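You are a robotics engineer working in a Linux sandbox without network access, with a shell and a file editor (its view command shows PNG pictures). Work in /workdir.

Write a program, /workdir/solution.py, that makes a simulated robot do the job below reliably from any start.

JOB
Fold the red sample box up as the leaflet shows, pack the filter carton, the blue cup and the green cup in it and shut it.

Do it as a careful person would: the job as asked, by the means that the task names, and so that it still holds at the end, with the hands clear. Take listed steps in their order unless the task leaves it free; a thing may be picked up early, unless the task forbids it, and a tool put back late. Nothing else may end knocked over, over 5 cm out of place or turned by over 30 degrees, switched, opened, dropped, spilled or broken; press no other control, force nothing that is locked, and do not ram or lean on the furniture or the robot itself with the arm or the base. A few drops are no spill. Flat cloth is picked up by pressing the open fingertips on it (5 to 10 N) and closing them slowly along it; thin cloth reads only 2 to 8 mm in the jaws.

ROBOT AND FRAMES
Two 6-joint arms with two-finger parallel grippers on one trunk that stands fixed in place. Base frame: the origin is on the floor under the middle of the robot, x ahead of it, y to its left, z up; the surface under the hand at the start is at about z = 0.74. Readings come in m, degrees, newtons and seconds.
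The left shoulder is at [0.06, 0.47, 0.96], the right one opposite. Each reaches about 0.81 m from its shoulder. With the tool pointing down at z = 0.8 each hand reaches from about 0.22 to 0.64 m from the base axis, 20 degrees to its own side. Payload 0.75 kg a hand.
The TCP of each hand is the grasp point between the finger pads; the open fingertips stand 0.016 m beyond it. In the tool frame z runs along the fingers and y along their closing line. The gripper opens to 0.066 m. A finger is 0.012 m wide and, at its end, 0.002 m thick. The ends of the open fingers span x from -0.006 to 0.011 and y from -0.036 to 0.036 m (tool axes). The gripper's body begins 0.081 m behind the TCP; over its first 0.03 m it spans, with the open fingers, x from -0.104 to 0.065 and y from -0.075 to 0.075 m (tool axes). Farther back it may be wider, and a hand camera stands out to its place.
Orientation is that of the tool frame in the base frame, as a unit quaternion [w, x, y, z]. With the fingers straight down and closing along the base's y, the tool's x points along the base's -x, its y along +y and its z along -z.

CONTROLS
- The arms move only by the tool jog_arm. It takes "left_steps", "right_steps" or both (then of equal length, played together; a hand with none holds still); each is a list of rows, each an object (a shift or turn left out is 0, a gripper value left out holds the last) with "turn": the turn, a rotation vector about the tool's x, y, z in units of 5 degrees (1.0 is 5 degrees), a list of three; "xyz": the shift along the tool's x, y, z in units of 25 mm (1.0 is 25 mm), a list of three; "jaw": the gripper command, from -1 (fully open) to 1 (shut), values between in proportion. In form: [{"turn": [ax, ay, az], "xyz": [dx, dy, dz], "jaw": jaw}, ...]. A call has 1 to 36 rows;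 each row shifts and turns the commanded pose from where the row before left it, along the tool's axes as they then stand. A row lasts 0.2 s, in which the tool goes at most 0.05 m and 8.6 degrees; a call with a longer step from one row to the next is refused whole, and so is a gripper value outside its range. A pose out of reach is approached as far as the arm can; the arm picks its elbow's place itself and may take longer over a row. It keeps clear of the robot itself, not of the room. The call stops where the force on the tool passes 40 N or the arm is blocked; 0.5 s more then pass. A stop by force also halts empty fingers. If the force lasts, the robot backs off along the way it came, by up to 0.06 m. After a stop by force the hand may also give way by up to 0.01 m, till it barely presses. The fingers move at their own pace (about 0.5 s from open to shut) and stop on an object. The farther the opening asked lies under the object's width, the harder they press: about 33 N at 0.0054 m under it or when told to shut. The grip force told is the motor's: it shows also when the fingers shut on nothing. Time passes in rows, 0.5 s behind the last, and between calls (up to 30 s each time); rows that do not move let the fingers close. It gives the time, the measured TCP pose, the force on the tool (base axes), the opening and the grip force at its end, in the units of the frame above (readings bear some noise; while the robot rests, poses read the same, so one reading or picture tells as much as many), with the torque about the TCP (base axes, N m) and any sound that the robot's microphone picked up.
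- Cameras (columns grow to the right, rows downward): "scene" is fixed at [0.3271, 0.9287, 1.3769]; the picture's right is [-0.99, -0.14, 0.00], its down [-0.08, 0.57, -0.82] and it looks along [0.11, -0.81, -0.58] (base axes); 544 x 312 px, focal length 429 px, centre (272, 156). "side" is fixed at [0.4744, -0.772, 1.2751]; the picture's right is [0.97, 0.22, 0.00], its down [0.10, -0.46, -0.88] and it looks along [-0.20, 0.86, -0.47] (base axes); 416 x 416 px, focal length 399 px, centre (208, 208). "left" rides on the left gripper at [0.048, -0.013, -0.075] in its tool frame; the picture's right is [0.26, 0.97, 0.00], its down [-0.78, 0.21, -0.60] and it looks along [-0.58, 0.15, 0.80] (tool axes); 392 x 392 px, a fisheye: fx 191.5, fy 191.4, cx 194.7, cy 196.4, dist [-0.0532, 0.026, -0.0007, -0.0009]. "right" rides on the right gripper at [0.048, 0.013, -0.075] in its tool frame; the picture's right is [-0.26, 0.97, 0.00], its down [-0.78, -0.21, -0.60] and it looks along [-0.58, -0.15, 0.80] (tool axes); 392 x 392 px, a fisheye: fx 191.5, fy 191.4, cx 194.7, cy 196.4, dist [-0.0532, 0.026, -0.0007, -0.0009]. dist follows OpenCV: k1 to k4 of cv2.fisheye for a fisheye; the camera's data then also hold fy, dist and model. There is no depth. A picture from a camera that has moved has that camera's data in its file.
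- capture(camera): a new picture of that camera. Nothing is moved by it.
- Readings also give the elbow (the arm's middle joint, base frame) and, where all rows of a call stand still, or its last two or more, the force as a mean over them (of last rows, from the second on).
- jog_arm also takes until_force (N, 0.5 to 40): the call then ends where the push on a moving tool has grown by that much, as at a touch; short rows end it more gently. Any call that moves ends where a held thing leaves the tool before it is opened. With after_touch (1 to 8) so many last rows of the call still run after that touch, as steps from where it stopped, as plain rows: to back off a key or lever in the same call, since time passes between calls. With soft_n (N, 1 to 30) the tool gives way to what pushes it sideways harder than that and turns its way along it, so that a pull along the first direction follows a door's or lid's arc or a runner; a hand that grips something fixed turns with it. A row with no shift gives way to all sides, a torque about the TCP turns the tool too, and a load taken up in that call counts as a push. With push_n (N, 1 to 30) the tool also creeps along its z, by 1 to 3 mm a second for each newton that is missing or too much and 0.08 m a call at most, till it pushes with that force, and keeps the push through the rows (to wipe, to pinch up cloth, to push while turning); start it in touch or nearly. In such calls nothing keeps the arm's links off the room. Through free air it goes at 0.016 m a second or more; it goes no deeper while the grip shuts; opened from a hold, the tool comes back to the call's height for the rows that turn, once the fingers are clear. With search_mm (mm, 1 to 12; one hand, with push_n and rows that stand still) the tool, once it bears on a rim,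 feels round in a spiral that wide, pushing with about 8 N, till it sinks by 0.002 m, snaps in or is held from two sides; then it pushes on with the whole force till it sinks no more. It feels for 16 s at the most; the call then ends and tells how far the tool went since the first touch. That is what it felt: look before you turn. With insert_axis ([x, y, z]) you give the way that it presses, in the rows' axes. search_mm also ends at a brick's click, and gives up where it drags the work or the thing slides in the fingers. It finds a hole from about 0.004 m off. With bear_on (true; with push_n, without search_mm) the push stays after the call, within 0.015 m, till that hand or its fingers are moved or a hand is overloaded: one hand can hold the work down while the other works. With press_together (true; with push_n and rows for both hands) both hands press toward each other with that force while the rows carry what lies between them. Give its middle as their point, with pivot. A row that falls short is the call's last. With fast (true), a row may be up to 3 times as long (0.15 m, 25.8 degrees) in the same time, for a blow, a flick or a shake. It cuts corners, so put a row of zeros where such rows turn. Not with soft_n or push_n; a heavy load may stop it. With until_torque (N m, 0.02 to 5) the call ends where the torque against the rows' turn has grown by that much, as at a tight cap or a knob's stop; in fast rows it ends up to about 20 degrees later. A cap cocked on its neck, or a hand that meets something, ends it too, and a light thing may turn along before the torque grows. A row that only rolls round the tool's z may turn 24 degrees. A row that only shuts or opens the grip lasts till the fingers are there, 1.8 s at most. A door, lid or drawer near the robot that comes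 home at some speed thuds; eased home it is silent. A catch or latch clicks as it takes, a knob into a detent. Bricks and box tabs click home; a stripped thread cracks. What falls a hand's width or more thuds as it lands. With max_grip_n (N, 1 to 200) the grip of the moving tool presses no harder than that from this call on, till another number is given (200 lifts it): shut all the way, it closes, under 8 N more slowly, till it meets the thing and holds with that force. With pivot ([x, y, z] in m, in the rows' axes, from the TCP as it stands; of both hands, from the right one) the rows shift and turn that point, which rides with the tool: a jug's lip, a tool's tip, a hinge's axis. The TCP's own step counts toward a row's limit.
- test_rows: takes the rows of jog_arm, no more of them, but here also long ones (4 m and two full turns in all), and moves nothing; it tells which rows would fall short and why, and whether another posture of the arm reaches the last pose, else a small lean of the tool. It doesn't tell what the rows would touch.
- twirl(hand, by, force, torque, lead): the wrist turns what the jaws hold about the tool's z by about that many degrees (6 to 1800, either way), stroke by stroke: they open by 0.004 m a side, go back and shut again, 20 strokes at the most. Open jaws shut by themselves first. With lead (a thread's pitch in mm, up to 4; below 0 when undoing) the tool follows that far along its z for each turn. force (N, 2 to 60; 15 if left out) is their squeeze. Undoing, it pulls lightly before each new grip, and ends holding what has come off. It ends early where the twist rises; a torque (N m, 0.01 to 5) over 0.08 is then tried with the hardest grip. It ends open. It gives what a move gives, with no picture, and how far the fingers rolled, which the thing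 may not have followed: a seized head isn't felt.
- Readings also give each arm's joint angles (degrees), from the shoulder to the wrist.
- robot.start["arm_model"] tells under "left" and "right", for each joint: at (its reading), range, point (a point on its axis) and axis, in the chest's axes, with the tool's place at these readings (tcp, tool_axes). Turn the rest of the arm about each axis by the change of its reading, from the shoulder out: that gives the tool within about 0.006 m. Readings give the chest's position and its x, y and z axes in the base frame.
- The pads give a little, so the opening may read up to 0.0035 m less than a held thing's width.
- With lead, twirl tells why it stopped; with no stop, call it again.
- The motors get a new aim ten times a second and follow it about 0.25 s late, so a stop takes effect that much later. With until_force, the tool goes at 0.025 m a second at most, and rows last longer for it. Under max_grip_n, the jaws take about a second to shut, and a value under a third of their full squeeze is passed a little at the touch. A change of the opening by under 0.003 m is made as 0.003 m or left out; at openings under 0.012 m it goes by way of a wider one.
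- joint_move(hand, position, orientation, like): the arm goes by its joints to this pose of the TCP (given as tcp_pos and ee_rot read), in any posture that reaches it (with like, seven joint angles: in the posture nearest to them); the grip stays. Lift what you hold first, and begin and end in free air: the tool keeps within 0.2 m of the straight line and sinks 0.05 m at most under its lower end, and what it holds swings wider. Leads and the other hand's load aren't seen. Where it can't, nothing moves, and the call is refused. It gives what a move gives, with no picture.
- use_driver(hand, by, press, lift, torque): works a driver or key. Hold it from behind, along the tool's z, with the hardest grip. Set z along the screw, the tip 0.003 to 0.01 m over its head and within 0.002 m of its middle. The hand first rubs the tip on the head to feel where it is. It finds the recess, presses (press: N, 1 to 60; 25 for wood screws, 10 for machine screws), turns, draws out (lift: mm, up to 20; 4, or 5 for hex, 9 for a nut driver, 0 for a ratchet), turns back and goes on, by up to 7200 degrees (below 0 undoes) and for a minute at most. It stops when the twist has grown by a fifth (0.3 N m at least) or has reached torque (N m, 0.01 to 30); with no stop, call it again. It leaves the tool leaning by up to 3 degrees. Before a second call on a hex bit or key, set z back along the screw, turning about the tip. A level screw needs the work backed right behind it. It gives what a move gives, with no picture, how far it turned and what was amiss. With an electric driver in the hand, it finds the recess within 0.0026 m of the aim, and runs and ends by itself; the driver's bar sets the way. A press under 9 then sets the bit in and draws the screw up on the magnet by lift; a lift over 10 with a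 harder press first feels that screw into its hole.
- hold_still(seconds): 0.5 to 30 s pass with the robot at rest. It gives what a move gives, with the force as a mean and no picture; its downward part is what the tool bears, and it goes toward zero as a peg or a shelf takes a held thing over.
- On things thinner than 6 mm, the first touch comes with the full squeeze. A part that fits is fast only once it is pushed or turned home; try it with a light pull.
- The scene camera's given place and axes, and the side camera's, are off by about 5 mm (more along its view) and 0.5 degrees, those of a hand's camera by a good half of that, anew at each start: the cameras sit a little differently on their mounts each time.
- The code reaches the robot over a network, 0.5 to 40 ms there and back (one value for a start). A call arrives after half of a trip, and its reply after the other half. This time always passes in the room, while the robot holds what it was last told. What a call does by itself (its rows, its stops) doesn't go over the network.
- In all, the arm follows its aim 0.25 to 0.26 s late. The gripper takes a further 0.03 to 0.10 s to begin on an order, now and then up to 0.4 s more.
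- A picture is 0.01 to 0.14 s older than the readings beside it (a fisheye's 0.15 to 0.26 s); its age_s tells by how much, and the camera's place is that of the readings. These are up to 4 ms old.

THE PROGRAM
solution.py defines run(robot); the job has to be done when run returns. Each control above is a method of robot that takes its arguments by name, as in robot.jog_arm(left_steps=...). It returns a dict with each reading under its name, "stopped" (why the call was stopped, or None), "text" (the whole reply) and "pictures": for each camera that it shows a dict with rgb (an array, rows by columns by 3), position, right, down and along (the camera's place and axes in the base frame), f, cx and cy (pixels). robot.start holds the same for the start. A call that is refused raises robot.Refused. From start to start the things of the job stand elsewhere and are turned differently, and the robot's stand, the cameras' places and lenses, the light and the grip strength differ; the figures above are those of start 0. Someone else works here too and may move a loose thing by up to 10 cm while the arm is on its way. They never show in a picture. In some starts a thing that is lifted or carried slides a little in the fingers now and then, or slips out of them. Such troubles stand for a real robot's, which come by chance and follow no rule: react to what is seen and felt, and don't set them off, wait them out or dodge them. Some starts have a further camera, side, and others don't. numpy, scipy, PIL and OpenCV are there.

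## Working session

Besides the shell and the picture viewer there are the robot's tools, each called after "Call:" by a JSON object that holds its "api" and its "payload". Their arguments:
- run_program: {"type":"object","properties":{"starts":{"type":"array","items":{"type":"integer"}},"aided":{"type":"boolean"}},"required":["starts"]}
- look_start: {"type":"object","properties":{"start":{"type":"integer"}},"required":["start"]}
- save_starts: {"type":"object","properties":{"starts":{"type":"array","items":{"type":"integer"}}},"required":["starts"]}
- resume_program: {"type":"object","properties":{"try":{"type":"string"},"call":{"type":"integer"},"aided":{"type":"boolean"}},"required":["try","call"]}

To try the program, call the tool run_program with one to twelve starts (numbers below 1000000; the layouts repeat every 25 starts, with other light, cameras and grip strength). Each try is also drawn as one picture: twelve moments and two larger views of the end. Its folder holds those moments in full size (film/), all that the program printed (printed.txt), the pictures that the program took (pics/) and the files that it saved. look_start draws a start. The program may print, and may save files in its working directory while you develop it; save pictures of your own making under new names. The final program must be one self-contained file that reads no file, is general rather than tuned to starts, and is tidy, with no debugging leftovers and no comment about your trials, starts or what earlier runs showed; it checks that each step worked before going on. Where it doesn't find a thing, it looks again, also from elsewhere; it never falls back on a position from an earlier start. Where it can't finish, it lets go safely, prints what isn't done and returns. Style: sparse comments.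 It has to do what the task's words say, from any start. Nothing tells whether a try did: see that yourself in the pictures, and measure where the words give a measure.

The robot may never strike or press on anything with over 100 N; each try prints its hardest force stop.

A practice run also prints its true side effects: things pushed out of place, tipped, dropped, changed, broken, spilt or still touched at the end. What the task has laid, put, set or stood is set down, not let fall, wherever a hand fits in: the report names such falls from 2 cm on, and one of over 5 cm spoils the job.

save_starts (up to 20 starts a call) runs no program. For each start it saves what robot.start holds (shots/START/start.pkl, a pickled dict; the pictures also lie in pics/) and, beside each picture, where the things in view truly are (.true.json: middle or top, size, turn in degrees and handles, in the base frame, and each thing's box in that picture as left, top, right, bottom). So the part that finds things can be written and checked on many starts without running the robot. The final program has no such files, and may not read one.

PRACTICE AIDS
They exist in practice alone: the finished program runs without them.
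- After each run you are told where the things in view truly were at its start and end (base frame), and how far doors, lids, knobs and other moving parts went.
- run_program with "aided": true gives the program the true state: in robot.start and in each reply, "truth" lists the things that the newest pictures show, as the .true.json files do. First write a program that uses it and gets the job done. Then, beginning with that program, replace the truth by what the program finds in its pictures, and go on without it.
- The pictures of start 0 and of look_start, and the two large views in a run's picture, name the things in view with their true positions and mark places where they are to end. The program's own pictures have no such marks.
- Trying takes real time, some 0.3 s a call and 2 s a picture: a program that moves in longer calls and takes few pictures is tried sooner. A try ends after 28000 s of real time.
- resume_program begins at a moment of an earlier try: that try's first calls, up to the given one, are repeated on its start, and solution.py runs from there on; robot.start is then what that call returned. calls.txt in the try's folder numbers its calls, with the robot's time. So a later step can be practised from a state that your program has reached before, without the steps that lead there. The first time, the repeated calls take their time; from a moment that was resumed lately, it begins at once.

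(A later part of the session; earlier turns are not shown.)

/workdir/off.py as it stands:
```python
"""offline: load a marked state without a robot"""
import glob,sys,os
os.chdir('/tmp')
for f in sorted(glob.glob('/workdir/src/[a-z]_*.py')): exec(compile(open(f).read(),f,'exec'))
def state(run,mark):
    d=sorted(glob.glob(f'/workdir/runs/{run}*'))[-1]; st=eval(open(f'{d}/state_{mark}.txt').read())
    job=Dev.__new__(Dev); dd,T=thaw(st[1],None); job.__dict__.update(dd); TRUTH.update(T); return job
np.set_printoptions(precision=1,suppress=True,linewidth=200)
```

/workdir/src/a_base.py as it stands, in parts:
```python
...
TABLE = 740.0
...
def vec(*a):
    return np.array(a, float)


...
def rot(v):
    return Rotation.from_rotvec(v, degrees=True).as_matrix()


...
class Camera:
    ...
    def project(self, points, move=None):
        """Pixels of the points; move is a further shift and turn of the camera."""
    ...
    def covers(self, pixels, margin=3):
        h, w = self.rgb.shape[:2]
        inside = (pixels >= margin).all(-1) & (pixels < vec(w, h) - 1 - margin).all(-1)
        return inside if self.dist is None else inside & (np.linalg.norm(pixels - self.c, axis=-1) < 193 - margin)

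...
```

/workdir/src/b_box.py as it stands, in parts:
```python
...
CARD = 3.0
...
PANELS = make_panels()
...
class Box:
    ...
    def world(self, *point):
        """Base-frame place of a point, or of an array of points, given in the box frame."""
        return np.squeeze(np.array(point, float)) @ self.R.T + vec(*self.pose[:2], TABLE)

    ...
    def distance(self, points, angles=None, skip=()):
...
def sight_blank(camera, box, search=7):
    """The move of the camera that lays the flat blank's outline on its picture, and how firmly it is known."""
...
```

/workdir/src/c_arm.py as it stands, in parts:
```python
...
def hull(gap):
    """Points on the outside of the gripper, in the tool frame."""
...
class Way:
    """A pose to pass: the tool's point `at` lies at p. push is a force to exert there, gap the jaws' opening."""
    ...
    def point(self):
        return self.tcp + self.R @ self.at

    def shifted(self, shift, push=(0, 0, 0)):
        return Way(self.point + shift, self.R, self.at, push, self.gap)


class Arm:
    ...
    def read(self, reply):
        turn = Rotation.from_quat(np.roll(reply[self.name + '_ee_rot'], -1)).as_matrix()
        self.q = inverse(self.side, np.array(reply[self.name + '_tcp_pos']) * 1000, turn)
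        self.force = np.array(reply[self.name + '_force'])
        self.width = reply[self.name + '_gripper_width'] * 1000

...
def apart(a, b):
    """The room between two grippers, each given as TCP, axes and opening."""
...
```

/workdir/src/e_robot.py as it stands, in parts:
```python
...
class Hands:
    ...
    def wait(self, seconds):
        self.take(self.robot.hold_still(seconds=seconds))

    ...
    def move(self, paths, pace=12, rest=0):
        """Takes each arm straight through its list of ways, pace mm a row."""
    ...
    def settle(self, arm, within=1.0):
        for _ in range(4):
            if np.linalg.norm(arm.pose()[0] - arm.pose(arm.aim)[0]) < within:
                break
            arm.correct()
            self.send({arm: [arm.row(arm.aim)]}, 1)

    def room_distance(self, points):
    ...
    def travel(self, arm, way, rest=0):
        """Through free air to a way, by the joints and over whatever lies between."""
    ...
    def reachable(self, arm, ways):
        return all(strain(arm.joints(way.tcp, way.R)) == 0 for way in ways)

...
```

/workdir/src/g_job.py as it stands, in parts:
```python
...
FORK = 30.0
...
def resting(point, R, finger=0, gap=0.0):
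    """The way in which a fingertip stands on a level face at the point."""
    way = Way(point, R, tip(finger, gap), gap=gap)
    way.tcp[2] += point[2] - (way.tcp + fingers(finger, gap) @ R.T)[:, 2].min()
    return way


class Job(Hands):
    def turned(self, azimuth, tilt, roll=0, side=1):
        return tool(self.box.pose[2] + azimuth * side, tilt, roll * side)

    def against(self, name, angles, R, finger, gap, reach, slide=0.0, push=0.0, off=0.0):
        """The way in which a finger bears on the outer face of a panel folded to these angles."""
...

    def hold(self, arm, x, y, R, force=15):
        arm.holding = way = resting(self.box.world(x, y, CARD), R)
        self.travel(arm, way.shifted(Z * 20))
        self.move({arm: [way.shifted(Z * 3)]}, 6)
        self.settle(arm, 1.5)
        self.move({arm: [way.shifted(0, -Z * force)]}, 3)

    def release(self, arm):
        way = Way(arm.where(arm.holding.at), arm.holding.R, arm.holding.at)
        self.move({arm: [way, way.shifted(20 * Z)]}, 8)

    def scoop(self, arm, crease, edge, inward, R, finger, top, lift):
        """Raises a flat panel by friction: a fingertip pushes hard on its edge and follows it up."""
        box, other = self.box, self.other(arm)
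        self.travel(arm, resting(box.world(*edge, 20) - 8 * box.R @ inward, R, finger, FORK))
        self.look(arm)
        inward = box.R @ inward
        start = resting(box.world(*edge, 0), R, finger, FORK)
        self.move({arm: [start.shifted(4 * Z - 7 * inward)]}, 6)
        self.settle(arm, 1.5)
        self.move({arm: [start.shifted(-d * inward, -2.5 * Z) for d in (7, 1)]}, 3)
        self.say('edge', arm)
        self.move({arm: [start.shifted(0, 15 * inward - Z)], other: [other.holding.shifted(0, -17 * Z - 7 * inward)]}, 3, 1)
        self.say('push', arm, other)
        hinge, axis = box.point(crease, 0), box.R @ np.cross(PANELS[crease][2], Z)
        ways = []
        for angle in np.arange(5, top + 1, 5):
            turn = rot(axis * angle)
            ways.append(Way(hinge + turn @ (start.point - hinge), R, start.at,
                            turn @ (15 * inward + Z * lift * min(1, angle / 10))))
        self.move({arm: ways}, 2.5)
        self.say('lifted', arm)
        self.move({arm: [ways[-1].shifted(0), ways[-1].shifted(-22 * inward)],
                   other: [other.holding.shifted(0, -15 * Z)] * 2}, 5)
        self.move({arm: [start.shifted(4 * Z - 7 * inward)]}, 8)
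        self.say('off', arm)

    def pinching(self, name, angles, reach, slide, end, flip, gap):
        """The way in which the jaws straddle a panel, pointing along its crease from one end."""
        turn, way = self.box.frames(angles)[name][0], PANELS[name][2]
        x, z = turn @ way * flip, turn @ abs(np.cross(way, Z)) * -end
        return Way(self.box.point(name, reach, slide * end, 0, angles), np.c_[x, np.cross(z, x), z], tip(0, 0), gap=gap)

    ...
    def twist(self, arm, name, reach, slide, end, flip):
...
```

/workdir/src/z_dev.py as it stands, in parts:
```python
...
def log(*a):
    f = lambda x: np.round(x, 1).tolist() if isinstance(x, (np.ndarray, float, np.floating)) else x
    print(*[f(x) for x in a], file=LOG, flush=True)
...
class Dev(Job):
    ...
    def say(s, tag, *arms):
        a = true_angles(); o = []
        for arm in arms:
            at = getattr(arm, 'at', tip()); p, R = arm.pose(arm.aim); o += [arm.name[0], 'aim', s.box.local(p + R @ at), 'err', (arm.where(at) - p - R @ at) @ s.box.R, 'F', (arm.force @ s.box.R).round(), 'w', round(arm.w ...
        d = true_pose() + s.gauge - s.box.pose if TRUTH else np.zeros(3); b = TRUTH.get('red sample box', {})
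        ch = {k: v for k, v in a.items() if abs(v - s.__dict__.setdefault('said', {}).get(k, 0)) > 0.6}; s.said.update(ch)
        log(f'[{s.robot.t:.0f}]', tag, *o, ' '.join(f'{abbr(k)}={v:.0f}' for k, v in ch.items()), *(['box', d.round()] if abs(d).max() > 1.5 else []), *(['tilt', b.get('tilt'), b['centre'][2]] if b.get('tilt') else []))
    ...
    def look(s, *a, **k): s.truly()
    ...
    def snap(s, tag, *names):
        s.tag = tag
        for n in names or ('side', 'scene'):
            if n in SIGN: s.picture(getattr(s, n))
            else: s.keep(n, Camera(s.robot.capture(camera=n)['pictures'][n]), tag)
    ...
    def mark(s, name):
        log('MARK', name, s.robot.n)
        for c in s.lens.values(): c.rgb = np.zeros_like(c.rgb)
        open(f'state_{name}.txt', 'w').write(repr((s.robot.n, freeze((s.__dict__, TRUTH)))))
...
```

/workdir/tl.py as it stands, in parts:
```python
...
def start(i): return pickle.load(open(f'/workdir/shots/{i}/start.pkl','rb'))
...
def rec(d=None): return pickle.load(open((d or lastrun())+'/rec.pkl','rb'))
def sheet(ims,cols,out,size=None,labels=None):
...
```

Call:
{"api": "resume_program", "payload": {"try": "020_start2", "call": 92, "aided": true}}

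```text
start 2: the program ran to its end; ended at 368 s after 80 calls; force stops 0; side effects: none; picture: runs/022_start2/film.png
truly, at the start (base frame, m): red sample box middle [0.388, -0.023, 0.741], turned -85.0 degrees; filter carton middle [0.5, 0.246, 0.755], turned 0.0 degrees; red sample box inside top [0.39, -0.023, 0.743], turned -85.0 degrees; blue cup middle [0.348, -0.228, 0.756], turned -110.0 degrees; green cup middle [0.498, -0.216, 0.754], turned 70.0 degrees; red sample box right side middle [0.399, -0.139, 0.741], turned to 0.0 degrees (shut 90.0, open 0.0); red sample box left side middle [0.378, 0.093, 0.741], turned to 0.0 degrees (shut 90.0, open 0.0); red sample box right back ear middle [0.486, -0.131, 0.741], turned to 0.0 degrees (shut 90.0, open 0.0); red sample box left front ear middle [0.289, 0.085, 0.741], turned to -0.0 degrees (shut 90.0, open 0.0); red sample box right front ear middle [0.309, -0.146, 0.741], turned to -0.0 degrees (shut 90.0, open 0.0); red sample box front wall middle [0.3, -0.031, 0.741], turned to -0.0 degrees (shut 90.0, open 0.0); red sample box left back ear middle [0.466, 0.1, 0.741], turned to 0.0 degrees (shut 90.0, open 0.0); red sample box wall top middle [0.272, -0.033, 0.741], turned to -0.0 degrees (shut 90.0, open 0.0); red sample box right lid wing middle [0.572, -0.112, 0.741], turned to 0.0 degrees (shut 90.0, open 0.0); red sample box inner wall middle [0.245, -0.035, 0.741], turned to -0.0 degrees (shut 90.0, open 0.0); red sample box back wall middle [0.477, -0.015, 0.741], turned to -0.0 degrees (shut 90.0, open 0.0)
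truly, at the end (base frame, m): red sample box middle [0.396, -0.024, 0.742], turned -86.0 degrees; filter carton middle [0.5, 0.246, 0.755], turned 0.0 degrees; red sample box inside top [0.398, -0.024, 0.743], turned -86.0 degrees; blue cup middle [0.348, -0.228, 0.756], turned -110.0 degrees; green cup middle [0.498, -0.216, 0.754], turned 70.0 degrees; red sample box right front ear middle [0.338, -0.098, 0.773], turned to 84.5 degrees (shut 90.0, open 0.0); red sample box right side middle [0.403, -0.122, 0.765], turned to 74.5 degrees (shut 90.0, open 0.0); red sample box left side middle [0.39, 0.071, 0.766], turned to 79.9 degrees (shut 90.0, open 0.0); red sample box right back ear middle [0.464, -0.091, 0.772], turned to 85.3 degrees (shut 90.0, open 0.0); red sample box wall top middle [0.28, -0.032, 0.742], turned to -0.0 degrees (shut 90.0, open 0.0); red sample box inner wall middle [0.252, -0.034, 0.742], turned to -0.0 degrees (shut 90.0, open 0.0); red sample box front wall middle [0.308, -0.03, 0.742], turned to 0.3 degrees (shut 90.0, open 0.0); red sample box left back ear middle [0.455, 0.049, 0.77], turned to 84.9 degrees (shut 90.0, open 0.0); red sample box right lid wing middle [0.578, -0.117, 0.742], turned to 0.3 degrees (shut 90.0, open 0.0); red sample box back wall middle [0.485, -0.018, 0.742], turned to -0.1 degrees (shut 90.0, open 0.0); red sample box left lid wing middle [0.564, 0.092, 0.742], turned to 0.3 degrees (shut 90.0, open 0.0)
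truly, parts that move: red sample box right side turns from 90 (shut) to 0 (open) degrees: 0 at the start, 0 to 80.3 on the way, 74.5 at the end; red sample box left side turns from 90 (shut) to 0 (open) degrees: 0 at the start, 0 to 80.2 on the way, 79.9 at the end; red sample box right back ear turns from 90 (shut) to 0 (open) degrees: 0 at the start, 0 to 145 on the way, 85.3 at the end; red sample box left front ear turns from 90 (shut) to 0 (open) degrees: -0 at the start, -0.6 to 145.4 on the way, 85.5 at the end; red sample box right front ear turns from 90 (shut) to 0 (open) degrees: -0 at the start, -0 to 144.5 on the way, 84.5 at the end; red sample box front wall turns from 90 (shut) to 0 (open) degrees: -0 at the start, -0 to 0.4 on the way, 0.3 at the end; red sample box left back ear turns from 90 (shut) to 0 (open) degrees: 0 at the start, -0.7 to 144.7 on the way, 84.9 at the end; red sample box wall top turns from 90 (shut) to 0 (open) degrees: -0 at the start, -0 to -0 on the way, -0 at the end
```

```bash
cd /workdir && W=250 ./L
```

```text
[192] shut r aim [-98.8, -97.2, 29.7] err [0.2, 0.9, -0.2] F [-5.0, -5.0, 2.0] w 1.8 sL=79 tilt 1 0.7
[199] over r aim [-29.7, -75.9, 34.2] err [0.3, 1.0, -0.2] F [-9.0, -8.0, 2.0] w 1.8 l aim [37.1, 99.9, 29.0] err [0.3, -4.0, 6.3] F [2.0, -3.0, -3.0] w 1.8 sR=80 sL=78 feR=144 tilt 1 0.7
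[215] out r aim [-64.5, -67.6, 93.5] err [-1.7, 1.3, -2.0] F [9.0, 10.0, -6.0] w 19.8 sR=78 sL=77 feR=85 tilt 2 0.7
[233] shut l aim [98.8, 97.9, 29.5] err [-1.1, -0.2, 0.1] F [-12.0, 12.0, 2.0] w 1.8 sR=78 beL=-1
[240] over l aim [29.7, 76.3, 34.4] err [1.4, 0.7, -0.4] F [11.0, -14.0, -6.0] w 1.8 r aim [-37.7, -98.1, 28.9] err [-0.4, 0.9, 1.8] F [4.0, 2.0, 1.0] w 1.8 beL=144 tilt 1 0.7
[256] out l aim [64.5, 68.7, 93.8] err [-0.1, 1.1, -2.7] F [11.0, -16.0, -5.0] w 19.8 sR=77 sL=78 beL=85 tilt 1 0.7
[281] shut r aim [98.8, -97.7, 29.6] err [1.5, 0.8, 0.9] F [-2.0, -1.0, 4.0] w 1.8 
[288] over r aim [29.7, -76.6, 34.5] err [-1.1, 0.0, 0.0] F [13.0, 9.0, -6.0] w 1.8 l aim [-39.1, 98.4, 28.9] err [1.2, -1.6, 0.1] F [-2.0, 3.0, 2.0] w 1.8 beR=145
[304] out r aim [64.5, -69.4, 93.9] err [-0.3, -1.4, -2.9] F [15.0, 11.0, -6.0] w 19.8 beR=85
[333] shut l aim [-98.8, 97.5, 29.6] err [-1.4, 0.7, -1.5] F [-1.0, -1.0, 4.0] w 1.8 sR=76 sL=79 tilt 1 0.7
[341] over l aim [-29.7, 75.8, 34.2] err [1.3, 1.1, -1.6] F [10.0, -14.0, -6.0] w 1.8 r aim [36.2, -98.9, 28.7] err [4.0, 3.8, 6.4] F [4.0, 2.0, -4.0] w 1.8 sL=80 feL=145 box [-1.0, 2.0, 0.0] tilt 1 0.7
[358] out l aim [-64.5, 67.3, 93.4] err [-0.3, 1.7, -3.6] F [8.0, -14.0, -6.0] w 19.8 sR=74 feL=86 box [0.0, 3.0, 0.0] tilt 2 0.7
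MARK ears 172
END 172 367.8 real 107
```

```bash
cd /workdir
python3 - <<'EOF'
p='/workdir/src/g_job.py'; t=open(p).read()
t=t.replace("""    def hold(self, arm, x, y, R, force=15):
        arm.holding = way = resting(self.box.world(x, y, CARD), R)
""","""    def best_hold(self, arm, spots, work):
        \"\"\"The way to press on one of the spots that leaves most room to the other hand's work.\"\"\"
        best, choice = -np.inf, None
        work = [(way.tcp, way.R, way.gap) for way in work]
        for (x, y), azimuth, tilt, roll in itertools.product(spots, (-35, -60, -85, -110), (15, 25, 35), (0, 90, -90)):
            way = resting(self.box.world(x, y, CARD), self.turned(azimuth, tilt, roll, arm.side))
            if self.reachable(arm, [way]):
                points = way.tcp + hull(0.0) @ way.R.T
                room = min(self.box.distance(points, skip=['base']).min() + 10, self.room_distance(points).min(), 30)
                for other in work:
                    if room - tilt / 10 > best:
                        room = min(room, apart((way.tcp, way.R, 0.0), other))
                if room - tilt / 10 > best:
                    best, choice = room - tilt / 10, way
                    info = x, y, azimuth, tilt, roll, room
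        log('hold', *info)
        return choice

    def hold(self, arm, way, force=15):
        arm.holding = way
""")
t=t.replace("""        self.move({arm: ways}, 2.5)
        self.say('lifted', arm)
""","""        self.move({arm: ways}, 2.5)
        self.say('lifted', arm)
        if wait:
            self.wait(wait)
""").replace("finger, top, lift):","finger, top, lift, wait=0):")
t=t.replace("""        self.move({arm: [start.shifted(4 * Z - 7 * inward)]}, 8)
        self.say('off', arm)
""","""        self.say('off', arm)
""")
t+='''
    def rolling(self, arm):
        """The ways that raise the front wall and roll the inner wall over it, by one finger."""
        ways, finger = [], -arm.side

        def add(front, over, tilt, gap, push, off=0):
            angles = {'front': front, 'top': over / 2, 'inner': over / 2}
            ways.append(self.against('inner', angles, self.turned(0, tilt, -90, arm.side), finger, gap, 35,
                                     40 * arm.side, push, off))
        add(40, 0, 25, 0.0, 0, 10)
        for front in (50, 65, 80, 90):
            add(front, 0, 25, 0.0, 2)
        for over in (15, 30, 50, 70, 90):
            add(90, over, 25 - over / 7, 0.0, 6)
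        add(90, 92, 12, 25.0, 6)
        add(90, 95, 12, 55.0, 6)
        for over, tilt, gap in ((110, 5, 48), (125, 0, 38), (140, 0, 31), (155, 0, 23), (170, 0, 15), (180, 0, 9)):
            add(90, over, tilt, float(gap), 3 * (over < 130))
        return ways
'''
open(p,'w').write(t)
EOF
cat > x5.py <<'EOF'
class Test(Dev):
    def test(s, stage):
        arm, other = s.left, s.right; sd = arm.side; s.look()
        R = rot(s.box.R @ Y * 15) @ s.turned(-90, 20, -90, sd)
        work = [resting(s.box.world(x, 90*sd, z), R, sd, FORK) for x, z in ((-140, 0), (-110, 55), (-70, 75))] + s.rolling(arm)[4::2]
        s.hold(other, s.best_hold(other, [(x, -y*sd) for x in (0, 20) for y in (20, 40)], work)); s.say('hold', other)
        s.scoop(arm, 'front', (-140, 89*sd), -Y*sd, R, sd, 85, 4.5, 5); s.snap('up', 'side', 'left'); s.mark('front')
EOF
./mk x5.py 022 ears
```

```text
runs/022_start2 MARK ears 172
```

Call:
{"api": "resume_program", "payload": {"try": "022_start2", "call": 172, "aided": true}}

```text
start 2: the program ran to its end; ended at 407 s after 16 calls; force stops 0; side effects: sample box is still touched; picture: runs/023_start2/film.png
truly, at the start (base frame, m): red sample box middle [0.388, -0.023, 0.741], turned -85.0 degrees; filter carton middle [0.5, 0.246, 0.755], turned 0.0 degrees; red sample box inside top [0.39, -0.023, 0.743], turned -85.0 degrees; blue cup middle [0.348, -0.228, 0.756], turned -110.0 degrees; green cup middle [0.498, -0.216, 0.754], turned 70.0 degrees; red sample box right side middle [0.399, -0.139, 0.741], turned to 0.0 degrees (shut 90.0, open 0.0); red sample box left side middle [0.378, 0.093, 0.741], turned to 0.0 degrees (shut 90.0, open 0.0); red sample box right back ear middle [0.486, -0.131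, 0.741], turned to 0.0 degrees (shut 90.0, open 0.0); red sample box left front ear middle [0.289, 0.085, 0.741], turned to -0.0 degrees (shut 90.0, open 0.0); red sample box right front ear middle [0.309, -0.146, 0.741], turned to -0.0 degrees (shut 90.0, open 0.0); red sample box front wall middle [0.3, -0.031, 0.741], turned to -0.0 degrees (shut 90.0, open 0.0); red sample box left back ear middle [0.466, 0.1, 0.741], turned to 0.0 degrees (shut 90.0, open 0.0); red sample box wall top middle [0.272, -0.033, 0.741], turned to -0.0 degrees (shut 90.0, open 0.0); red sample box right lid wing middle [0.572, -0.112, 0.741], turned to 0.0 degrees (shut 90.0, open 0.0); red sample box inner wall middle [0.245, -0.035, 0.741], turned to -0.0 degrees (shut 90.0, open 0.0); red sample box back wall middle [0.477, -0.015, 0.741], turned to -0.0 degrees (shut 90.0, open 0.0)
truly, at the end (base frame, m): red sample box middle [0.392, -0.023, 0.741], turned -81.0 degrees; filter carton middle [0.5, 0.246, 0.755], turned 0.0 degrees; red sample box inside top [0.394, -0.023, 0.743], turned -81.0 degrees; blue cup middle [0.348, -0.228, 0.756], turned -110.0 degrees; green cup middle [0.498, -0.216, 0.754], turned 70.0 degrees; red sample box right side middle [0.407, -0.12, 0.765], turned to 74.5 degrees (shut 90.0, open 0.0); red sample box right back ear middle [0.466, -0.085, 0.772], turned to 85.3 degrees (shut 90.0, open 0.0); red sample box left front ear middle [0.32, 0.033, 0.771], turned to 85.5 degrees (shut 90.0, open 0.0); red sample box right front ear middle [0.34, -0.102, 0.773], turned to 84.5 degrees (shut 90.0, open 0.0); red sample box left side middle [0.378, 0.071, 0.766], turned to 79.9 degrees (shut 90.0, open 0.0); red sample box back wall middle [0.48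, -0.01, 0.741], turned to 0.1 degrees (shut 90.0, open 0.0); red sample box front wall middle [0.305, -0.037, 0.742], turned to 0.3 degrees (shut 90.0, open 0.0); red sample box left back ear middle [0.444, 0.054, 0.77], turned to 84.9 degrees (shut 90.0, open 0.0); red sample box wall top middle [0.277, -0.041, 0.742], turned to 0.8 degrees (shut 90.0, open 0.0); red sample box inner wall middle [0.25, -0.046, 0.743], turned to 1.1 degrees (shut 90.0, open 0.0); red sample box lid middle [0.563, 0.003, 0.742], turned to -0.1 degrees (shut 90.0, open 0.0)
truly, parts that move: red sample box right side turns from 90 (shut) to 0 (open) degrees: 0 at the start, 0 to 80.3 on the way, 74.5 at the end; red sample box left side turns from 90 (shut) to 0 (open) degrees: 0 at the start, 0 to 80.2 on the way, 79.9 at the end; red sample box right back ear turns from 90 (shut) to 0 (open) degrees: 0 at the start, 0 to 145 on the way, 85.3 at the end; red sample box left front ear turns from 90 (shut) to 0 (open) degrees: -0 at the start, -0.6 to 145.4 on the way, 85.5 at the end; red sample box right front ear turns from 90 (shut) to 0 (open) degrees: -0 at the start, -0 to 144.5 on the way, 84.5 at the end; red sample box front wall turns from 90 (shut) to 0 (open) degrees: -0 at the start, -0 to 2 on the way, 0.3 at the end; red sample box left back ear turns from 90 (shut) to 0 (open) degrees: 0 at the start, -0.7 to 144.7 on the way, 84.9 at the end; red sample box wall top turns from 90 (shut) to 0 (open) degrees: -0 at the start, -0 to 0.8 on the way, 0.8 at the end
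```

```bash
cd /workdir && W=250 ./L
```

```text
hold 20 -40 -85 25 90 17.8
[378] hold r aim [20.0, -40.0, 3.8] err [-0.1, 0.6, 0.2] F [-4.0, -5.0, 21.0] w 0.0 
[386] edge l aim [-140.0, 90.0, 1.5] err [-0.2, 4.7, 1.7] F [-8.0, 21.0, 20.0] w 31.0 
[388] push l aim [-140.0, 89.0, 1.5] err [-8.4, -9.6, 4.2] F [-3.0, 12.0, 4.0] w 30.6 r aim [20.0, -40.0, 3.8] err [-0.7, 2.0, 0.2] F [-2.0, -9.0, 18.0] w 0.0 front=2 box [-3.0, 0.0, 4.0]
[399] lifted l aim [-70.7, 89.0, 77.1] err [-5.1, -11.9, 7.4] F [-9.0, 10.0, 2.0] w 29.9 top=1 inner=1 front=0 box [-4.0, 0.0, 5.0]
[407] off l aim [-70.7, 111.0, 77.1] err [-1.3, -0.8, -1.7] F [9.0, -12.0, -5.0] w 29.9  box [-4.0, 1.0, 5.0]
MARK front 188
END 188 406.8 real 19
```

```bash
cd /workdir && python3 - <<'EOF'
p='/workdir/src/g_job.py'; t=open(p).read()
a=t.index("    def scoop("); b=t.index("    def pinching(")
t=t[:a]+'''    def scoop(self, arm, crease, edge, inward, R, finger, top, force, lift, wait=0):
        """Raises a flat panel by friction: a fingertip pushes hard on its edge and follows it up."""
        box, other = self.box, self.other(arm)
        self.travel(arm, resting(box.world(*edge, 20) - 8 * box.R @ inward, R, finger, FORK))
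        self.look(arm)
        inward, force = box.R @ inward, box.R @ force
        start = resting(box.world(*edge, 0), R, finger, FORK)
        self.move({arm: [start.shifted(4 * Z - 7 * inward)]}, 6)
        self.settle(arm, 1.5)
        self.move({arm: [start.shifted(-d * inward, -2.5 * Z) for d in (7, 1)]}, 3)
        self.say('edge', arm)
        self.move({arm: [start.shifted(0, force - Z)], other: [other.holding.shifted(0, -18 * Z - force / 2)]}, 3, 1)
        self.say('push', arm, other)
        hinge, axis = box.point(crease, 0), box.R @ np.cross(PANELS[crease][2], Z)
        ways = []
        for angle in np.arange(5, top + 1, 5):
            turn = rot(axis * angle)
            push = (force + Z * lift * min(1, angle / 10)) * np.interp(angle, (30, 70), (1, 0.7))
            ways.append(Way(hinge + turn @ (start.point - hinge), R, start.at, turn @ push))
        for i in range(0, len(ways), 3):
            self.move({arm: ways[i:i + 3]}, 3)
            self.say('lifted', arm)
        if wait:
            self.wait(wait)
        self.move({arm: [ways[-1].shifted(0), ways[-1].shifted(-22 * inward)],
                   other: [other.holding.shifted(0, -15 * Z)] * 2}, 5)
        self.say('off', arm)

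'''+t[b:]
open(p,'w').write(t)
EOF
cat > x5.py <<'EOF'
class Test(Dev):
    def test(s, stage):
        arm, other = s.left, s.right; sd = arm.side; s.look()
        R = rot(s.box.R @ Y * 8) @ s.turned(-90, 20, -90, sd)
        work = [resting(s.box.world(x, 90*sd, z), R, sd, FORK) for x, z in ((-130, 0), (-110, 45), (-70, 65))]
        s.hold(other, s.best_hold(other, [(-35, -20*sd)], work)); s.say('hold', other)
        s.scoop(arm, 'front', (-130, 89.5*sd), -Y*sd, R, sd, 85, vec(4, -12*sd, 0), 4.5, 5); s.release(other); s.snap('up', 'side', 'left'); s.mark('front')
EOF
./mk x5.py 022 ears
```

```text
runs/022_start2 MARK ears 172
```

Call:
{"api": "resume_program", "payload": {"try": "022_start2", "call": 172, "aided": true}}

```text
start 2: the program ran to its end; ended at 404 s after 21 calls; force stops 0; side effects: none; picture: runs/024_start2/film.png
truly, at the start (base frame, m): red sample box middle [0.388, -0.023, 0.741], turned -85.0 degrees; filter carton middle [0.5, 0.246, 0.755], turned 0.0 degrees; red sample box inside top [0.39, -0.023, 0.743], turned -85.0 degrees; blue cup middle [0.348, -0.228, 0.756], turned -110.0 degrees; green cup middle [0.498, -0.216, 0.754], turned 70.0 degrees; red sample box right side middle [0.399, -0.139, 0.741], turned to 0.0 degrees (shut 90.0, open 0.0); red sample box left side middle [0.378, 0.093, 0.741], turned to 0.0 degrees (shut 90.0, open 0.0); red sample box right back ear middle [0.486, -0.131, 0.741], turned to 0.0 degrees (shut 90.0, open 0.0); red sample box left front ear middle [0.289, 0.085, 0.741], turned to -0.0 degrees (shut 90.0, open 0.0); red sample box right front ear middle [0.309, -0.146, 0.741], turned to -0.0 degrees (shut 90.0, open 0.0); red sample box front wall middle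 [0.3, -0.031, 0.741], turned to -0.0 degrees (shut 90.0, open 0.0); red sample box left back ear middle [0.466, 0.1, 0.741], turned to 0.0 degrees (shut 90.0, open 0.0); red sample box wall top middle [0.272, -0.033, 0.741], turned to -0.0 degrees (shut 90.0, open 0.0); red sample box right lid wing middle [0.572, -0.112, 0.741], turned to 0.0 degrees (shut 90.0, open 0.0); red sample box inner wall middle [0.245, -0.035, 0.741], turned to -0.0 degrees (shut 90.0, open 0.0); red sample box back wall middle [0.477, -0.015, 0.741], turned to -0.0 degrees (shut 90.0, open 0.0)
truly, at the end (base frame, m): red sample box middle [0.397, -0.022, 0.741], turned -86.0 degrees; filter carton middle [0.5, 0.246, 0.755], turned 0.0 degrees; red sample box inside top [0.399, -0.021, 0.743], turned -86.0 degrees; blue cup middle [0.348, -0.228, 0.756], turned -110.0 degrees; green cup middle [0.498, -0.216, 0.754], turned 70.0 degrees; red sample box right front ear middle [0.338, -0.096, 0.773], turned to 84.5 degrees (shut 90.0, open 0.0); red sample box left front ear middle [0.33, 0.041, 0.771], turned to 85.5 degrees (shut 90.0, open 0.0); red sample box front wall middle [0.309, -0.027, 0.742], turned to 0.0 degrees (shut 90.0, open 0.0); red sample box right side middle [0.404, -0.12, 0.765], turned to 74.5 degrees (shut 90.0, open 0.0); red sample box left side middle [0.391, 0.074, 0.766], turned to 79.9 degrees (shut 90.0, open 0.0); red sample box wall top middle [0.281, -0.029, 0.742], turned to 0.5 degrees (shut 90.0, open 0.0); red sample box right back ear middle [0.465, -0.089, 0.772], turned to 85.3 degrees (shut 90.0, open 0.0); red sample box inner wall middle [0.253, -0.031, 0.742], turned to -0.0 degrees (shut 90.0, open 0.0); red sample box back wall middle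 [0.486, -0.016, 0.742], turned to 0.0 degrees (shut 90.0, open 0.0); red sample box left back ear middle [0.456, 0.051, 0.77], turned to 84.9 degrees (shut 90.0, open 0.0); red sample box lid middle [0.569, -0.01, 0.742], turned to -0.0 degrees (shut 90.0, open 0.0)
truly, parts that move: red sample box right side turns from 90 (shut) to 0 (open) degrees: 0 at the start, 0 to 74.5 on the way, 74.5 at the end; red sample box left side turns from 90 (shut) to 0 (open) degrees: 0 at the start, 0 to 79.9 on the way, 79.9 at the end; red sample box right back ear turns from 90 (shut) to 0 (open) degrees: 0 at the start, 0 to 85.3 on the way, 85.3 at the end; red sample box left front ear turns from 90 (shut) to 0 (open) degrees: -0 at the start, -0 to 85.5 on the way, 85.5 at the end; red sample box right front ear turns from 90 (shut) to 0 (open) degrees: -0 at the start, -0 to 84.5 on the way, 84.5 at the end; red sample box front wall turns from 90 (shut) to 0 (open) degrees: -0 at the start, -0 to 0.3 on the way, 0 at the end; red sample box left back ear turns from 90 (shut) to 0 (open) degrees: 0 at the start, 0 to 84.9 on the way, 84.9 at the end; red sample box wall top turns from 90 (shut) to 0 (open) degrees: -0 at the start, -0 to 0.5 on the way, 0.5 at the end
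```

```bash
cd /workdir && W=250 ./L
```

```text
hold -35 -20 -85 15 -90 15.0
[375] hold r aim [-35.0, -20.0, 3.5] err [-1.0, 1.2, 0.4] F [-5.0, -6.0, 24.0] w 0.0 
[383] edge l aim [-130.0, 90.5, 1.0] err [-0.7, 6.5, 1.4] F [-9.0, 22.0, 20.0] w 31.0 
[384] push l aim [-130.0, 89.5, 1.0] err [-0.3, -0.5, 1.9] F [-4.0, 12.0, 4.0] w 31.0 r aim [-36.1, -20.9, 3.5] err [-0.2, 1.7, 0.4] F [-4.0, -12.0, 23.0] w 0.0 
[386] lifted l aim [-127.9, 89.5, 18.0] err [5.2, -10.5, 12.3] F [2.0, -3.0, -7.0] w 29.9 
[388] lifted l aim [-121.4, 89.5, 34.0] err [5.9, -8.5, 11.2] F [-1.0, -1.0, -8.0] w 29.9 
[389] lifted l aim [-111.1, 89.5, 47.7] err [4.1, -6.6, 8.3] F [0.0, -1.0, -8.0] w 29.9 
[391] lifted l aim [-97.5, 89.5, 58.3] err [2.0, -4.6, 6.6] F [-1.0, 0.0, -7.0] w 29.9 
[393] lifted l aim [-81.7, 89.5, 65.0] err [-0.7, -3.5, 2.0] F [-7.0, 10.0, 2.0] w 29.9 
[394] lifted l aim [-70.4, 89.5, 67.1] err [-1.8, -3.5, 1.3] F [-7.0, 9.0, 2.0] w 29.9 
[402] off l aim [-70.4, 111.5, 67.1] err [-0.2, 1.0, 0.5] F [9.0, -11.0, -5.0] w 29.9 
MARK front 193
END 193 403.6 real 19
```

```bash
cd /workdir && cat > x5.py <<'EOF'
class Test(Dev):
    def test(s, stage):
        arm, other = s.left, s.right; sd = arm.side; s.look(); box = s.box
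        R = rot(s.box.R @ Y * 8) @ s.turned(-90, 20, -90, sd)
        work = [resting(s.box.world(x, 90*sd, z), R, sd, FORK) for x, z in ((-130, 0), (-110, 45), (-70, 65))]
        s.hold(other, s.best_hold(other, [(-35, -20*sd)], work)); s.say('hold', other)
        s.travel(arm, resting(box.world(-130, 97, 20), R, sd, FORK)); s.look()
        inward = box.R @ -Y; force = box.R @ vec(3, -12, 0)
        start = resting(box.world(-130, 89.5, 0), R, sd, FORK)
        s.move({arm: [start.shifted(4 * Z - 5 * inward)]}, 6); s.settle(arm, 1.5); s.say('above', arm)
        for f in (0, 3, 6, 9, 3): s.move({arm: [start.shifted(-5 * inward, -f * Z)]}, 3); s.say(('press', f), arm)
        for f in (0.3, 0.6, 1): s.move({arm: [start.shifted(0, force * f - 3 * Z)]}, 3); s.say(('push', f), arm)
        s.snap('push', 'left')
        hinge, axis = box.point('front', 0), box.R @ np.cross(PANELS['front'][2], Z)
        for angle, lift in ((0, -1), (0, 1), (1, 1), (2, 2), (4, 3), (6, 4), (9, 4.5), (12, 4.5), (15, 4.5), (20, 4.5)):
            turn = rot(axis * angle)
            s.move({arm: [Way(hinge + turn @ (start.point - hinge), R, start.at, turn @ (force + Z * lift))]}, 3); s.say((angle, lift), arm)
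        s.snap('end', 'left')
EOF
./mk x5.py 022 ears
```

```text
runs/022_start2 MARK ears 172
```

Call:
{"api": "resume_program", "payload": {"try": "022_start2", "call": 172, "aided": true}}

```text
start 2: the program ran to its end; ended at 394 s after 26 calls; force stops 0; side effects: sample box is still touched; picture: runs/025_start2/film.png
truly, at the start (base frame, m): red sample box middle [0.388, -0.023, 0.741], turned -85.0 degrees; filter carton middle [0.5, 0.246, 0.755], turned 0.0 degrees; red sample box inside top [0.39, -0.023, 0.743], turned -85.0 degrees; blue cup middle [0.348, -0.228, 0.756], turned -110.0 degrees; green cup middle [0.498, -0.216, 0.754], turned 70.0 degrees; red sample box right side middle [0.399, -0.139, 0.741], turned to 0.0 degrees (shut 90.0, open 0.0); red sample box left side middle [0.378, 0.093, 0.741], turned to 0.0 degrees (shut 90.0, open 0.0); red sample box right back ear middle [0.486, -0.131, 0.741], turned to 0.0 degrees (shut 90.0, open 0.0); red sample box left front ear middle [0.289, 0.085, 0.741], turned to -0.0 degrees (shut 90.0, open 0.0); red sample box right front ear middle [0.309, -0.146, 0.741], turned to -0.0 degrees (shut 90.0, open 0.0); red sample box front wall middle [0.3, -0.031, 0.741], turned to -0.0 degrees (shut 90.0, open 0.0); red sample box left back ear middle [0.466, 0.1, 0.741], turned to 0.0 degrees (shut 90.0, open 0.0); red sample box wall top middle [0.272, -0.033, 0.741], turned to -0.0 degrees (shut 90.0, open 0.0); red sample box right lid wing middle [0.572, -0.112, 0.741], turned to 0.0 degrees (shut 90.0, open 0.0); red sample box inner wall middle [0.245, -0.035, 0.741], turned to -0.0 degrees (shut 90.0, open 0.0); red sample box back wall middle [0.477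, -0.015, 0.741], turned to -0.0 degrees (shut 90.0, open 0.0)
truly, at the end (base frame, m): red sample box middle [0.398, -0.025, 0.741], turned -85.0 degrees; filter carton middle [0.5, 0.246, 0.755], turned 0.0 degrees; red sample box inside top [0.4, -0.024, 0.743], turned -85.0 degrees; blue cup middle [0.348, -0.228, 0.756], turned -110.0 degrees; green cup middle [0.498, -0.216, 0.754], turned 70.0 degrees; red sample box right front ear middle [0.341, -0.1, 0.773], turned to 84.5 degrees (shut 90.0, open 0.0); red sample box left front ear middle [0.33, 0.037, 0.771], turned to 85.5 degrees (shut 90.0, open 0.0); red sample box front wall middle [0.31, -0.032, 0.742], turned to 1.7 degrees (shut 90.0, open 0.0); red sample box right side middle [0.407, -0.122, 0.765], turned to 74.5 degrees (shut 90.0, open 0.0); red sample box wall top middle [0.282, -0.034, 0.743], turned to 1.1 degrees (shut 90.0, open 0.0); red sample box inner wall middle [0.255, -0.037, 0.745], turned to -0.0 degrees (shut 90.0, open 0.0); red sample box right back ear middle [0.467, -0.091, 0.772], turned to 85.3 degrees (shut 90.0, open 0.0); red sample box left side middle [0.39, 0.071, 0.766], turned to 79.9 degrees (shut 90.0, open 0.0); red sample box back wall middle [0.487, -0.017, 0.741], turned to 0.0 degrees (shut 90.0, open 0.0); red sample box left back ear middle [0.455, 0.049, 0.77], turned to 84.9 degrees (shut 90.0, open 0.0); red sample box lid middle [0.57, -0.01, 0.742], turned to 0.0 degrees (shut 90.0, open 0.0)
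truly, parts that move: red sample box right side turns from 90 (shut) to 0 (open) degrees: 0 at the start, 0 to 74.5 on the way, 74.5 at the end; red sample box left side turns from 90 (shut) to 0 (open) degrees: 0 at the start, 0 to 79.9 on the way, 79.9 at the end; red sample box right back ear turns from 90 (shut) to 0 (open) degrees: 0 at the start, 0 to 85.3 on the way, 85.3 at the end; red sample box left front ear turns from 90 (shut) to 0 (open) degrees: -0 at the start, -0 to 85.5 on the way, 85.5 at the end; red sample box right front ear turns from 90 (shut) to 0 (open) degrees: -0 at the start, -0 to 84.5 on the way, 84.5 at the end; red sample box front wall turns from 90 (shut) to 0 (open) degrees: -0 at the start, -0 to 14.7 on the way, 1.7 at the end; red sample box left back ear turns from 90 (shut) to 0 (open) degrees: 0 at the start, 0 to 84.9 on the way, 84.9 at the end; red sample box wall top turns from 90 (shut) to 0 (open) degrees: -0 at the start, -0 to 1.1 on the way, 1.1 at the end
```

```bash
cd /workdir && W=250 ./L; python3 show.py left -c 2 -s 700 -m
```

```text
hold -35 -20 -85 15 -90 15.0
[373] hold r aim [-35.0, -20.0, 3.5] err [-0.5, 0.3, 0.3] F [-2.0, -3.0, 20.0] w 0.0 
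[379] above l aim [-130.0, 94.5, 5.0] err [0.7, -0.5, 1.0] F [0.0, -0.0, -8.0] w 29.9 
[380] ('press', 0) l aim [-130.0, 94.5, 1.0] err [0.0, -1.2, 1.3] F [-6.0, 11.0, 8.0] w 30.2 
[381] ('press', 3) l aim [-130.0, 94.5, 1.0] err [0.1, -1.5, 1.3] F [-5.0, 8.0, 10.0] w 29.9 
[382] ('press', 6) l aim [-130.0, 94.5, 1.0] err [0.2, -1.7, 1.2] F [0.0, 2.0, 14.0] w 30.2 
[382] ('press', 9) l aim [-130.0, 94.5, 1.0] err [0.2, -1.6, 1.2] F [-2.0, 9.0, 18.0] w 30.2 
[383] ('press', 3) l aim [-130.0, 94.5, 1.0] err [0.1, -1.5, 1.2] F [-5.0, 11.0, 11.0] w 29.9 
[384] ('push', 0.3) l aim [-130.0, 89.5, 1.0] err [0.1, 2.7, 1.3] F [-7.0, 19.0, 13.0] w 31.0 
[385] ('push', 0.6) l aim [-130.0, 89.5, 1.0] err [0.6, -0.1, 1.2] F [-7.0, 16.0, 9.0] w 30.6 
[386] ('push', 1) l aim [-130.0, 89.5, 1.0] err [0.5, -0.4, 1.2] F [-7.0, 17.0, 6.0] w 31.0 
[387] (0, -1) l aim [-130.0, 89.5, 1.0] err [0.6, -0.9, 1.5] F [-8.0, 19.0, 4.0] w 31.3 
[387] (0, 1) l aim [-130.0, 89.5, 1.0] err [0.6, -1.1, 1.6] F [-6.0, 15.0, 2.0] w 31.3 
[388] (1, 1) l aim [-130.0, 89.5, 2.1] err [0.5, -2.0, 1.9] F [1.0, 2.0, -10.0] w 31.3 front=2
[389] (2, 2) l aim [-130.0, 89.5, 3.3] err [0.5, -2.4, 1.6] F [-1.0, 7.0, -11.0] w 31.3 front=3
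[390] (4, 3) l aim [-129.9, 89.5, 5.6] err [0.5, -3.4, 3.4] F [1.0, 3.0, -11.0] w 31.3 front=6 box [2.0, 0.0, 1.0]
[390] (6, 4) l aim [-129.7, 89.5, 7.9] err [0.8, -3.4, 4.1] F [-0.0, 4.0, -12.0] w 31.0 front=10 box [2.0, 0.0, 1.0]
[391] (9, 4.5) l aim [-129.3, 89.5, 11.3] err [0.8, -3.8, 3.9] F [1.0, 2.0, -13.0] w 31.3 front=12 box [2.0, -1.0, 1.0]
[392] (12, 4.5) l aim [-128.7, 89.5, 14.7] err [0.9, -3.7, 2.9] F [-1.0, 4.0, -13.0] w 31.0 top=1 front=15 box [2.0, -1.0, 1.0]
[393] (15, 4.5) l aim [-127.9, 89.5, 18.0] err [4.5, -8.2, 10.6] F [1.0, -2.0, -7.0] w 29.9 front=2 box [2.0, -1.0, 1.0]
[394] (20, 4.5) l aim [-126.2, 89.5, 23.5] err [4.9, -11.7, 12.2] F [-1.0, -0.0, -8.0] w 29.9  box [2.0, -1.0, 1.0]
END 198 393.9 real 14
```

```bash
cd /workdir
cat > t14.py <<'EOF'
exec(open('/workdir/off.py').read())
import sys; sys.path.insert(0,'/workdir')
from tl import *
ims=[]
for i in range(20):
    P=start(i)['pictures']; c=Camera(P['scene'])
    G=np.stack([*np.mgrid[900:100:-2.5,650:-650:-2.5],np.full((320,520),TABLE)],-1)
    px=c.project(G).astype(np.float32); im=cv2.remap(c.rgb,px[...,0],px[...,1],cv2.INTER_LINEAR)
    for x in (200,400,600,800): im[int((900-x)/2.5),::4]=(255,255,0)
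    for y in (-400,-200,0,200,400): im[::4,int((650-y)/2.5)]=(255,255,0)
    ims.append(im); print(i,c.p.round(),Camera(P['side']).p.round() if 'side' in P else None,end='; ')
sheet(ims,4,'/workdir/v/a.png',size=(455,280),labels=range(20))
EOF
python3 t14.py
```

```text
0 [ 327.  929. 1377.] [ 474. -772. 1275.]; 1 [ 965.  338. 1632.] [ 283.  991. 1130.]; 2 [ 291.  963. 1444.] [ 355. 1742. 1598.]; 3 [ 377. -810. 1455.] [  266. -1619.  1530.]; 4 [ 205.  759. 1535.] [  25. 1276. 1187.]; 5 [ 134.  895. 1428.] [ 394. 1401. 1148.]; 6 [ 917. -148. 1592.] [ 240. -743. 1269.]; 7 [ 271.  853. 1375.] [ 749. -765. 1252.]; 8 [ 350.  841. 1401.] [  84. 1644. 1343.]; 9 [ -165. -1289.  1856.] [ 153.  905. 1089.]; 10 [ 135.  797. 1378.] [ 287. 1617. 1416.]; 11 [ 203.  887. 1421.] [ 403. -937. 1067.]; 12 [ 728.  824. 1820.] [  94.  860. 1222.]; 13 [ 916.  437. 1647.] [ 264. -188. 1856.]; 14 [ 899.  505. 1508.] [  102. -1097.  1398.]; 15 [ 813. -389. 1659.] [ 219.  824. 1185.]; 16 [-292.  431. 1859.] [ 219. -931. 1072.]; 17 [ 147.  828. 1504.] [ 765. 1204. 1429.]; 18 [ 509. -837. 1442.] [ 136.  730. 1216.]; 19 [ 207.  788. 1390.] [ 799. -717. 1107.]; 
```

View /workdir/v/a.png

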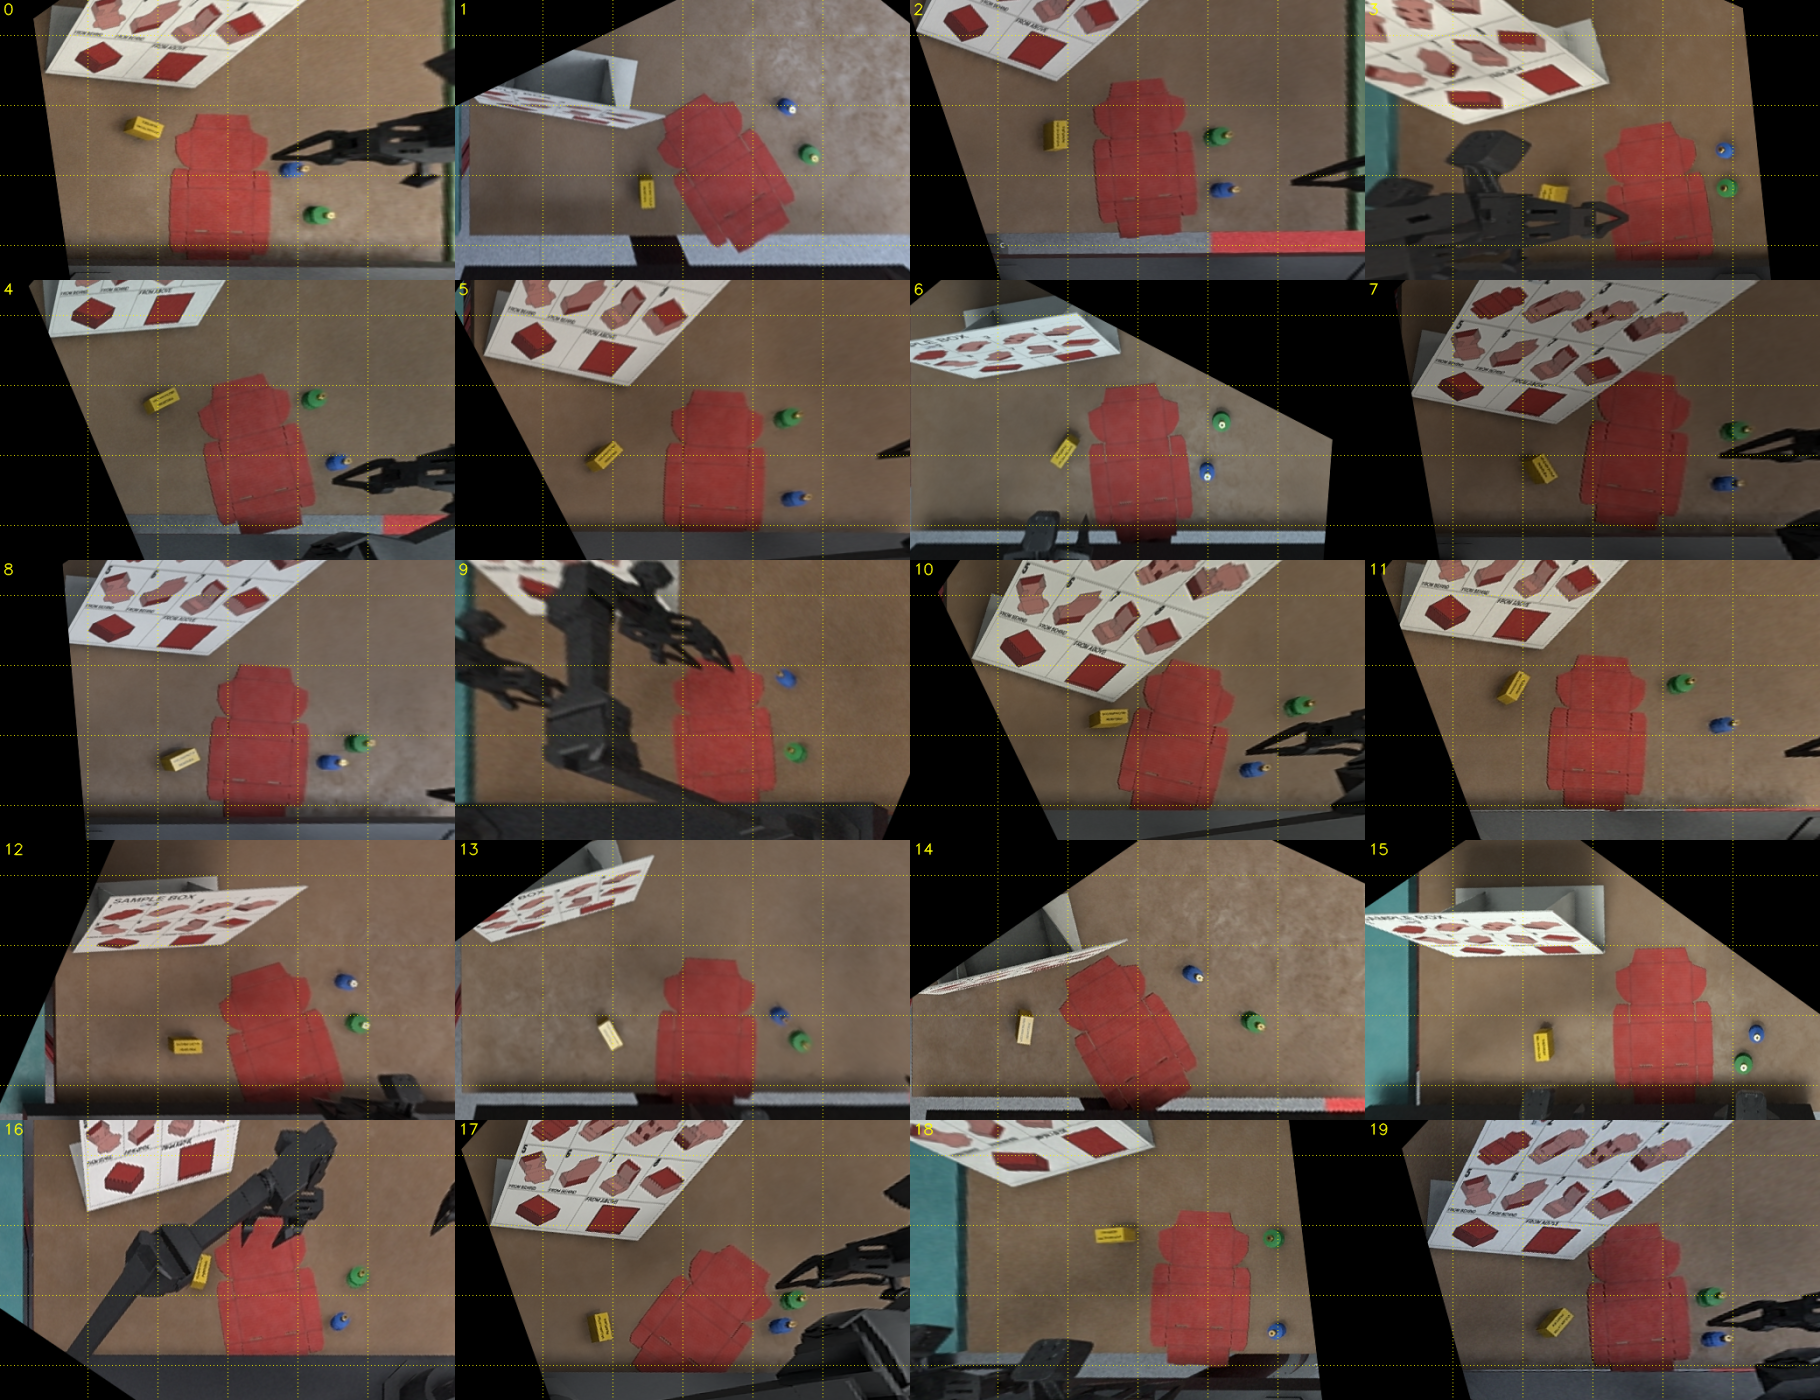

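```bash
cd /workdir && cat > t15.py <<'EOF'
exec(open('/workdir/off.py').read())
import sys; sys.path.insert(0,'/workdir')
from tl import *
s=state('017','cal'); R=rec('/workdir/runs/017_start2'); ims=[]
for r in R:
    c=Camera.__new__(Camera); c.__dict__.update(r['camera'])
    arm=getattr(s,r['cam'])
    f=sight_blank(c,s.box,10)
    if f: c.move(f[0])
    # rectify on plane x=200
    G=np.stack(np.broadcast_arrays(200.,np.arange(-350,350,1.)[None,:],np.arange(900,700,-1.)[:,None]),-1)
    px=c.project(G).astype(np.float32); im=cv2.remap(c.rgb,px[...,0],px[...,1],cv2.INTER_CUBIC); im=(255*(im/255.)**0.5).astype(np.uint8)
    if c.covers(px).mean()<0.3: continue
    for z in (740,780,800,830): im[900-z,::8]=(255,255,0)
    ims.append((im,c.p.round()))
sheet([i for i,_ in ims],2,'/workdir/v/a.png',labels=[p for _,p in ims])
EOF
python3 t15.py
```

```text
(no output)
```

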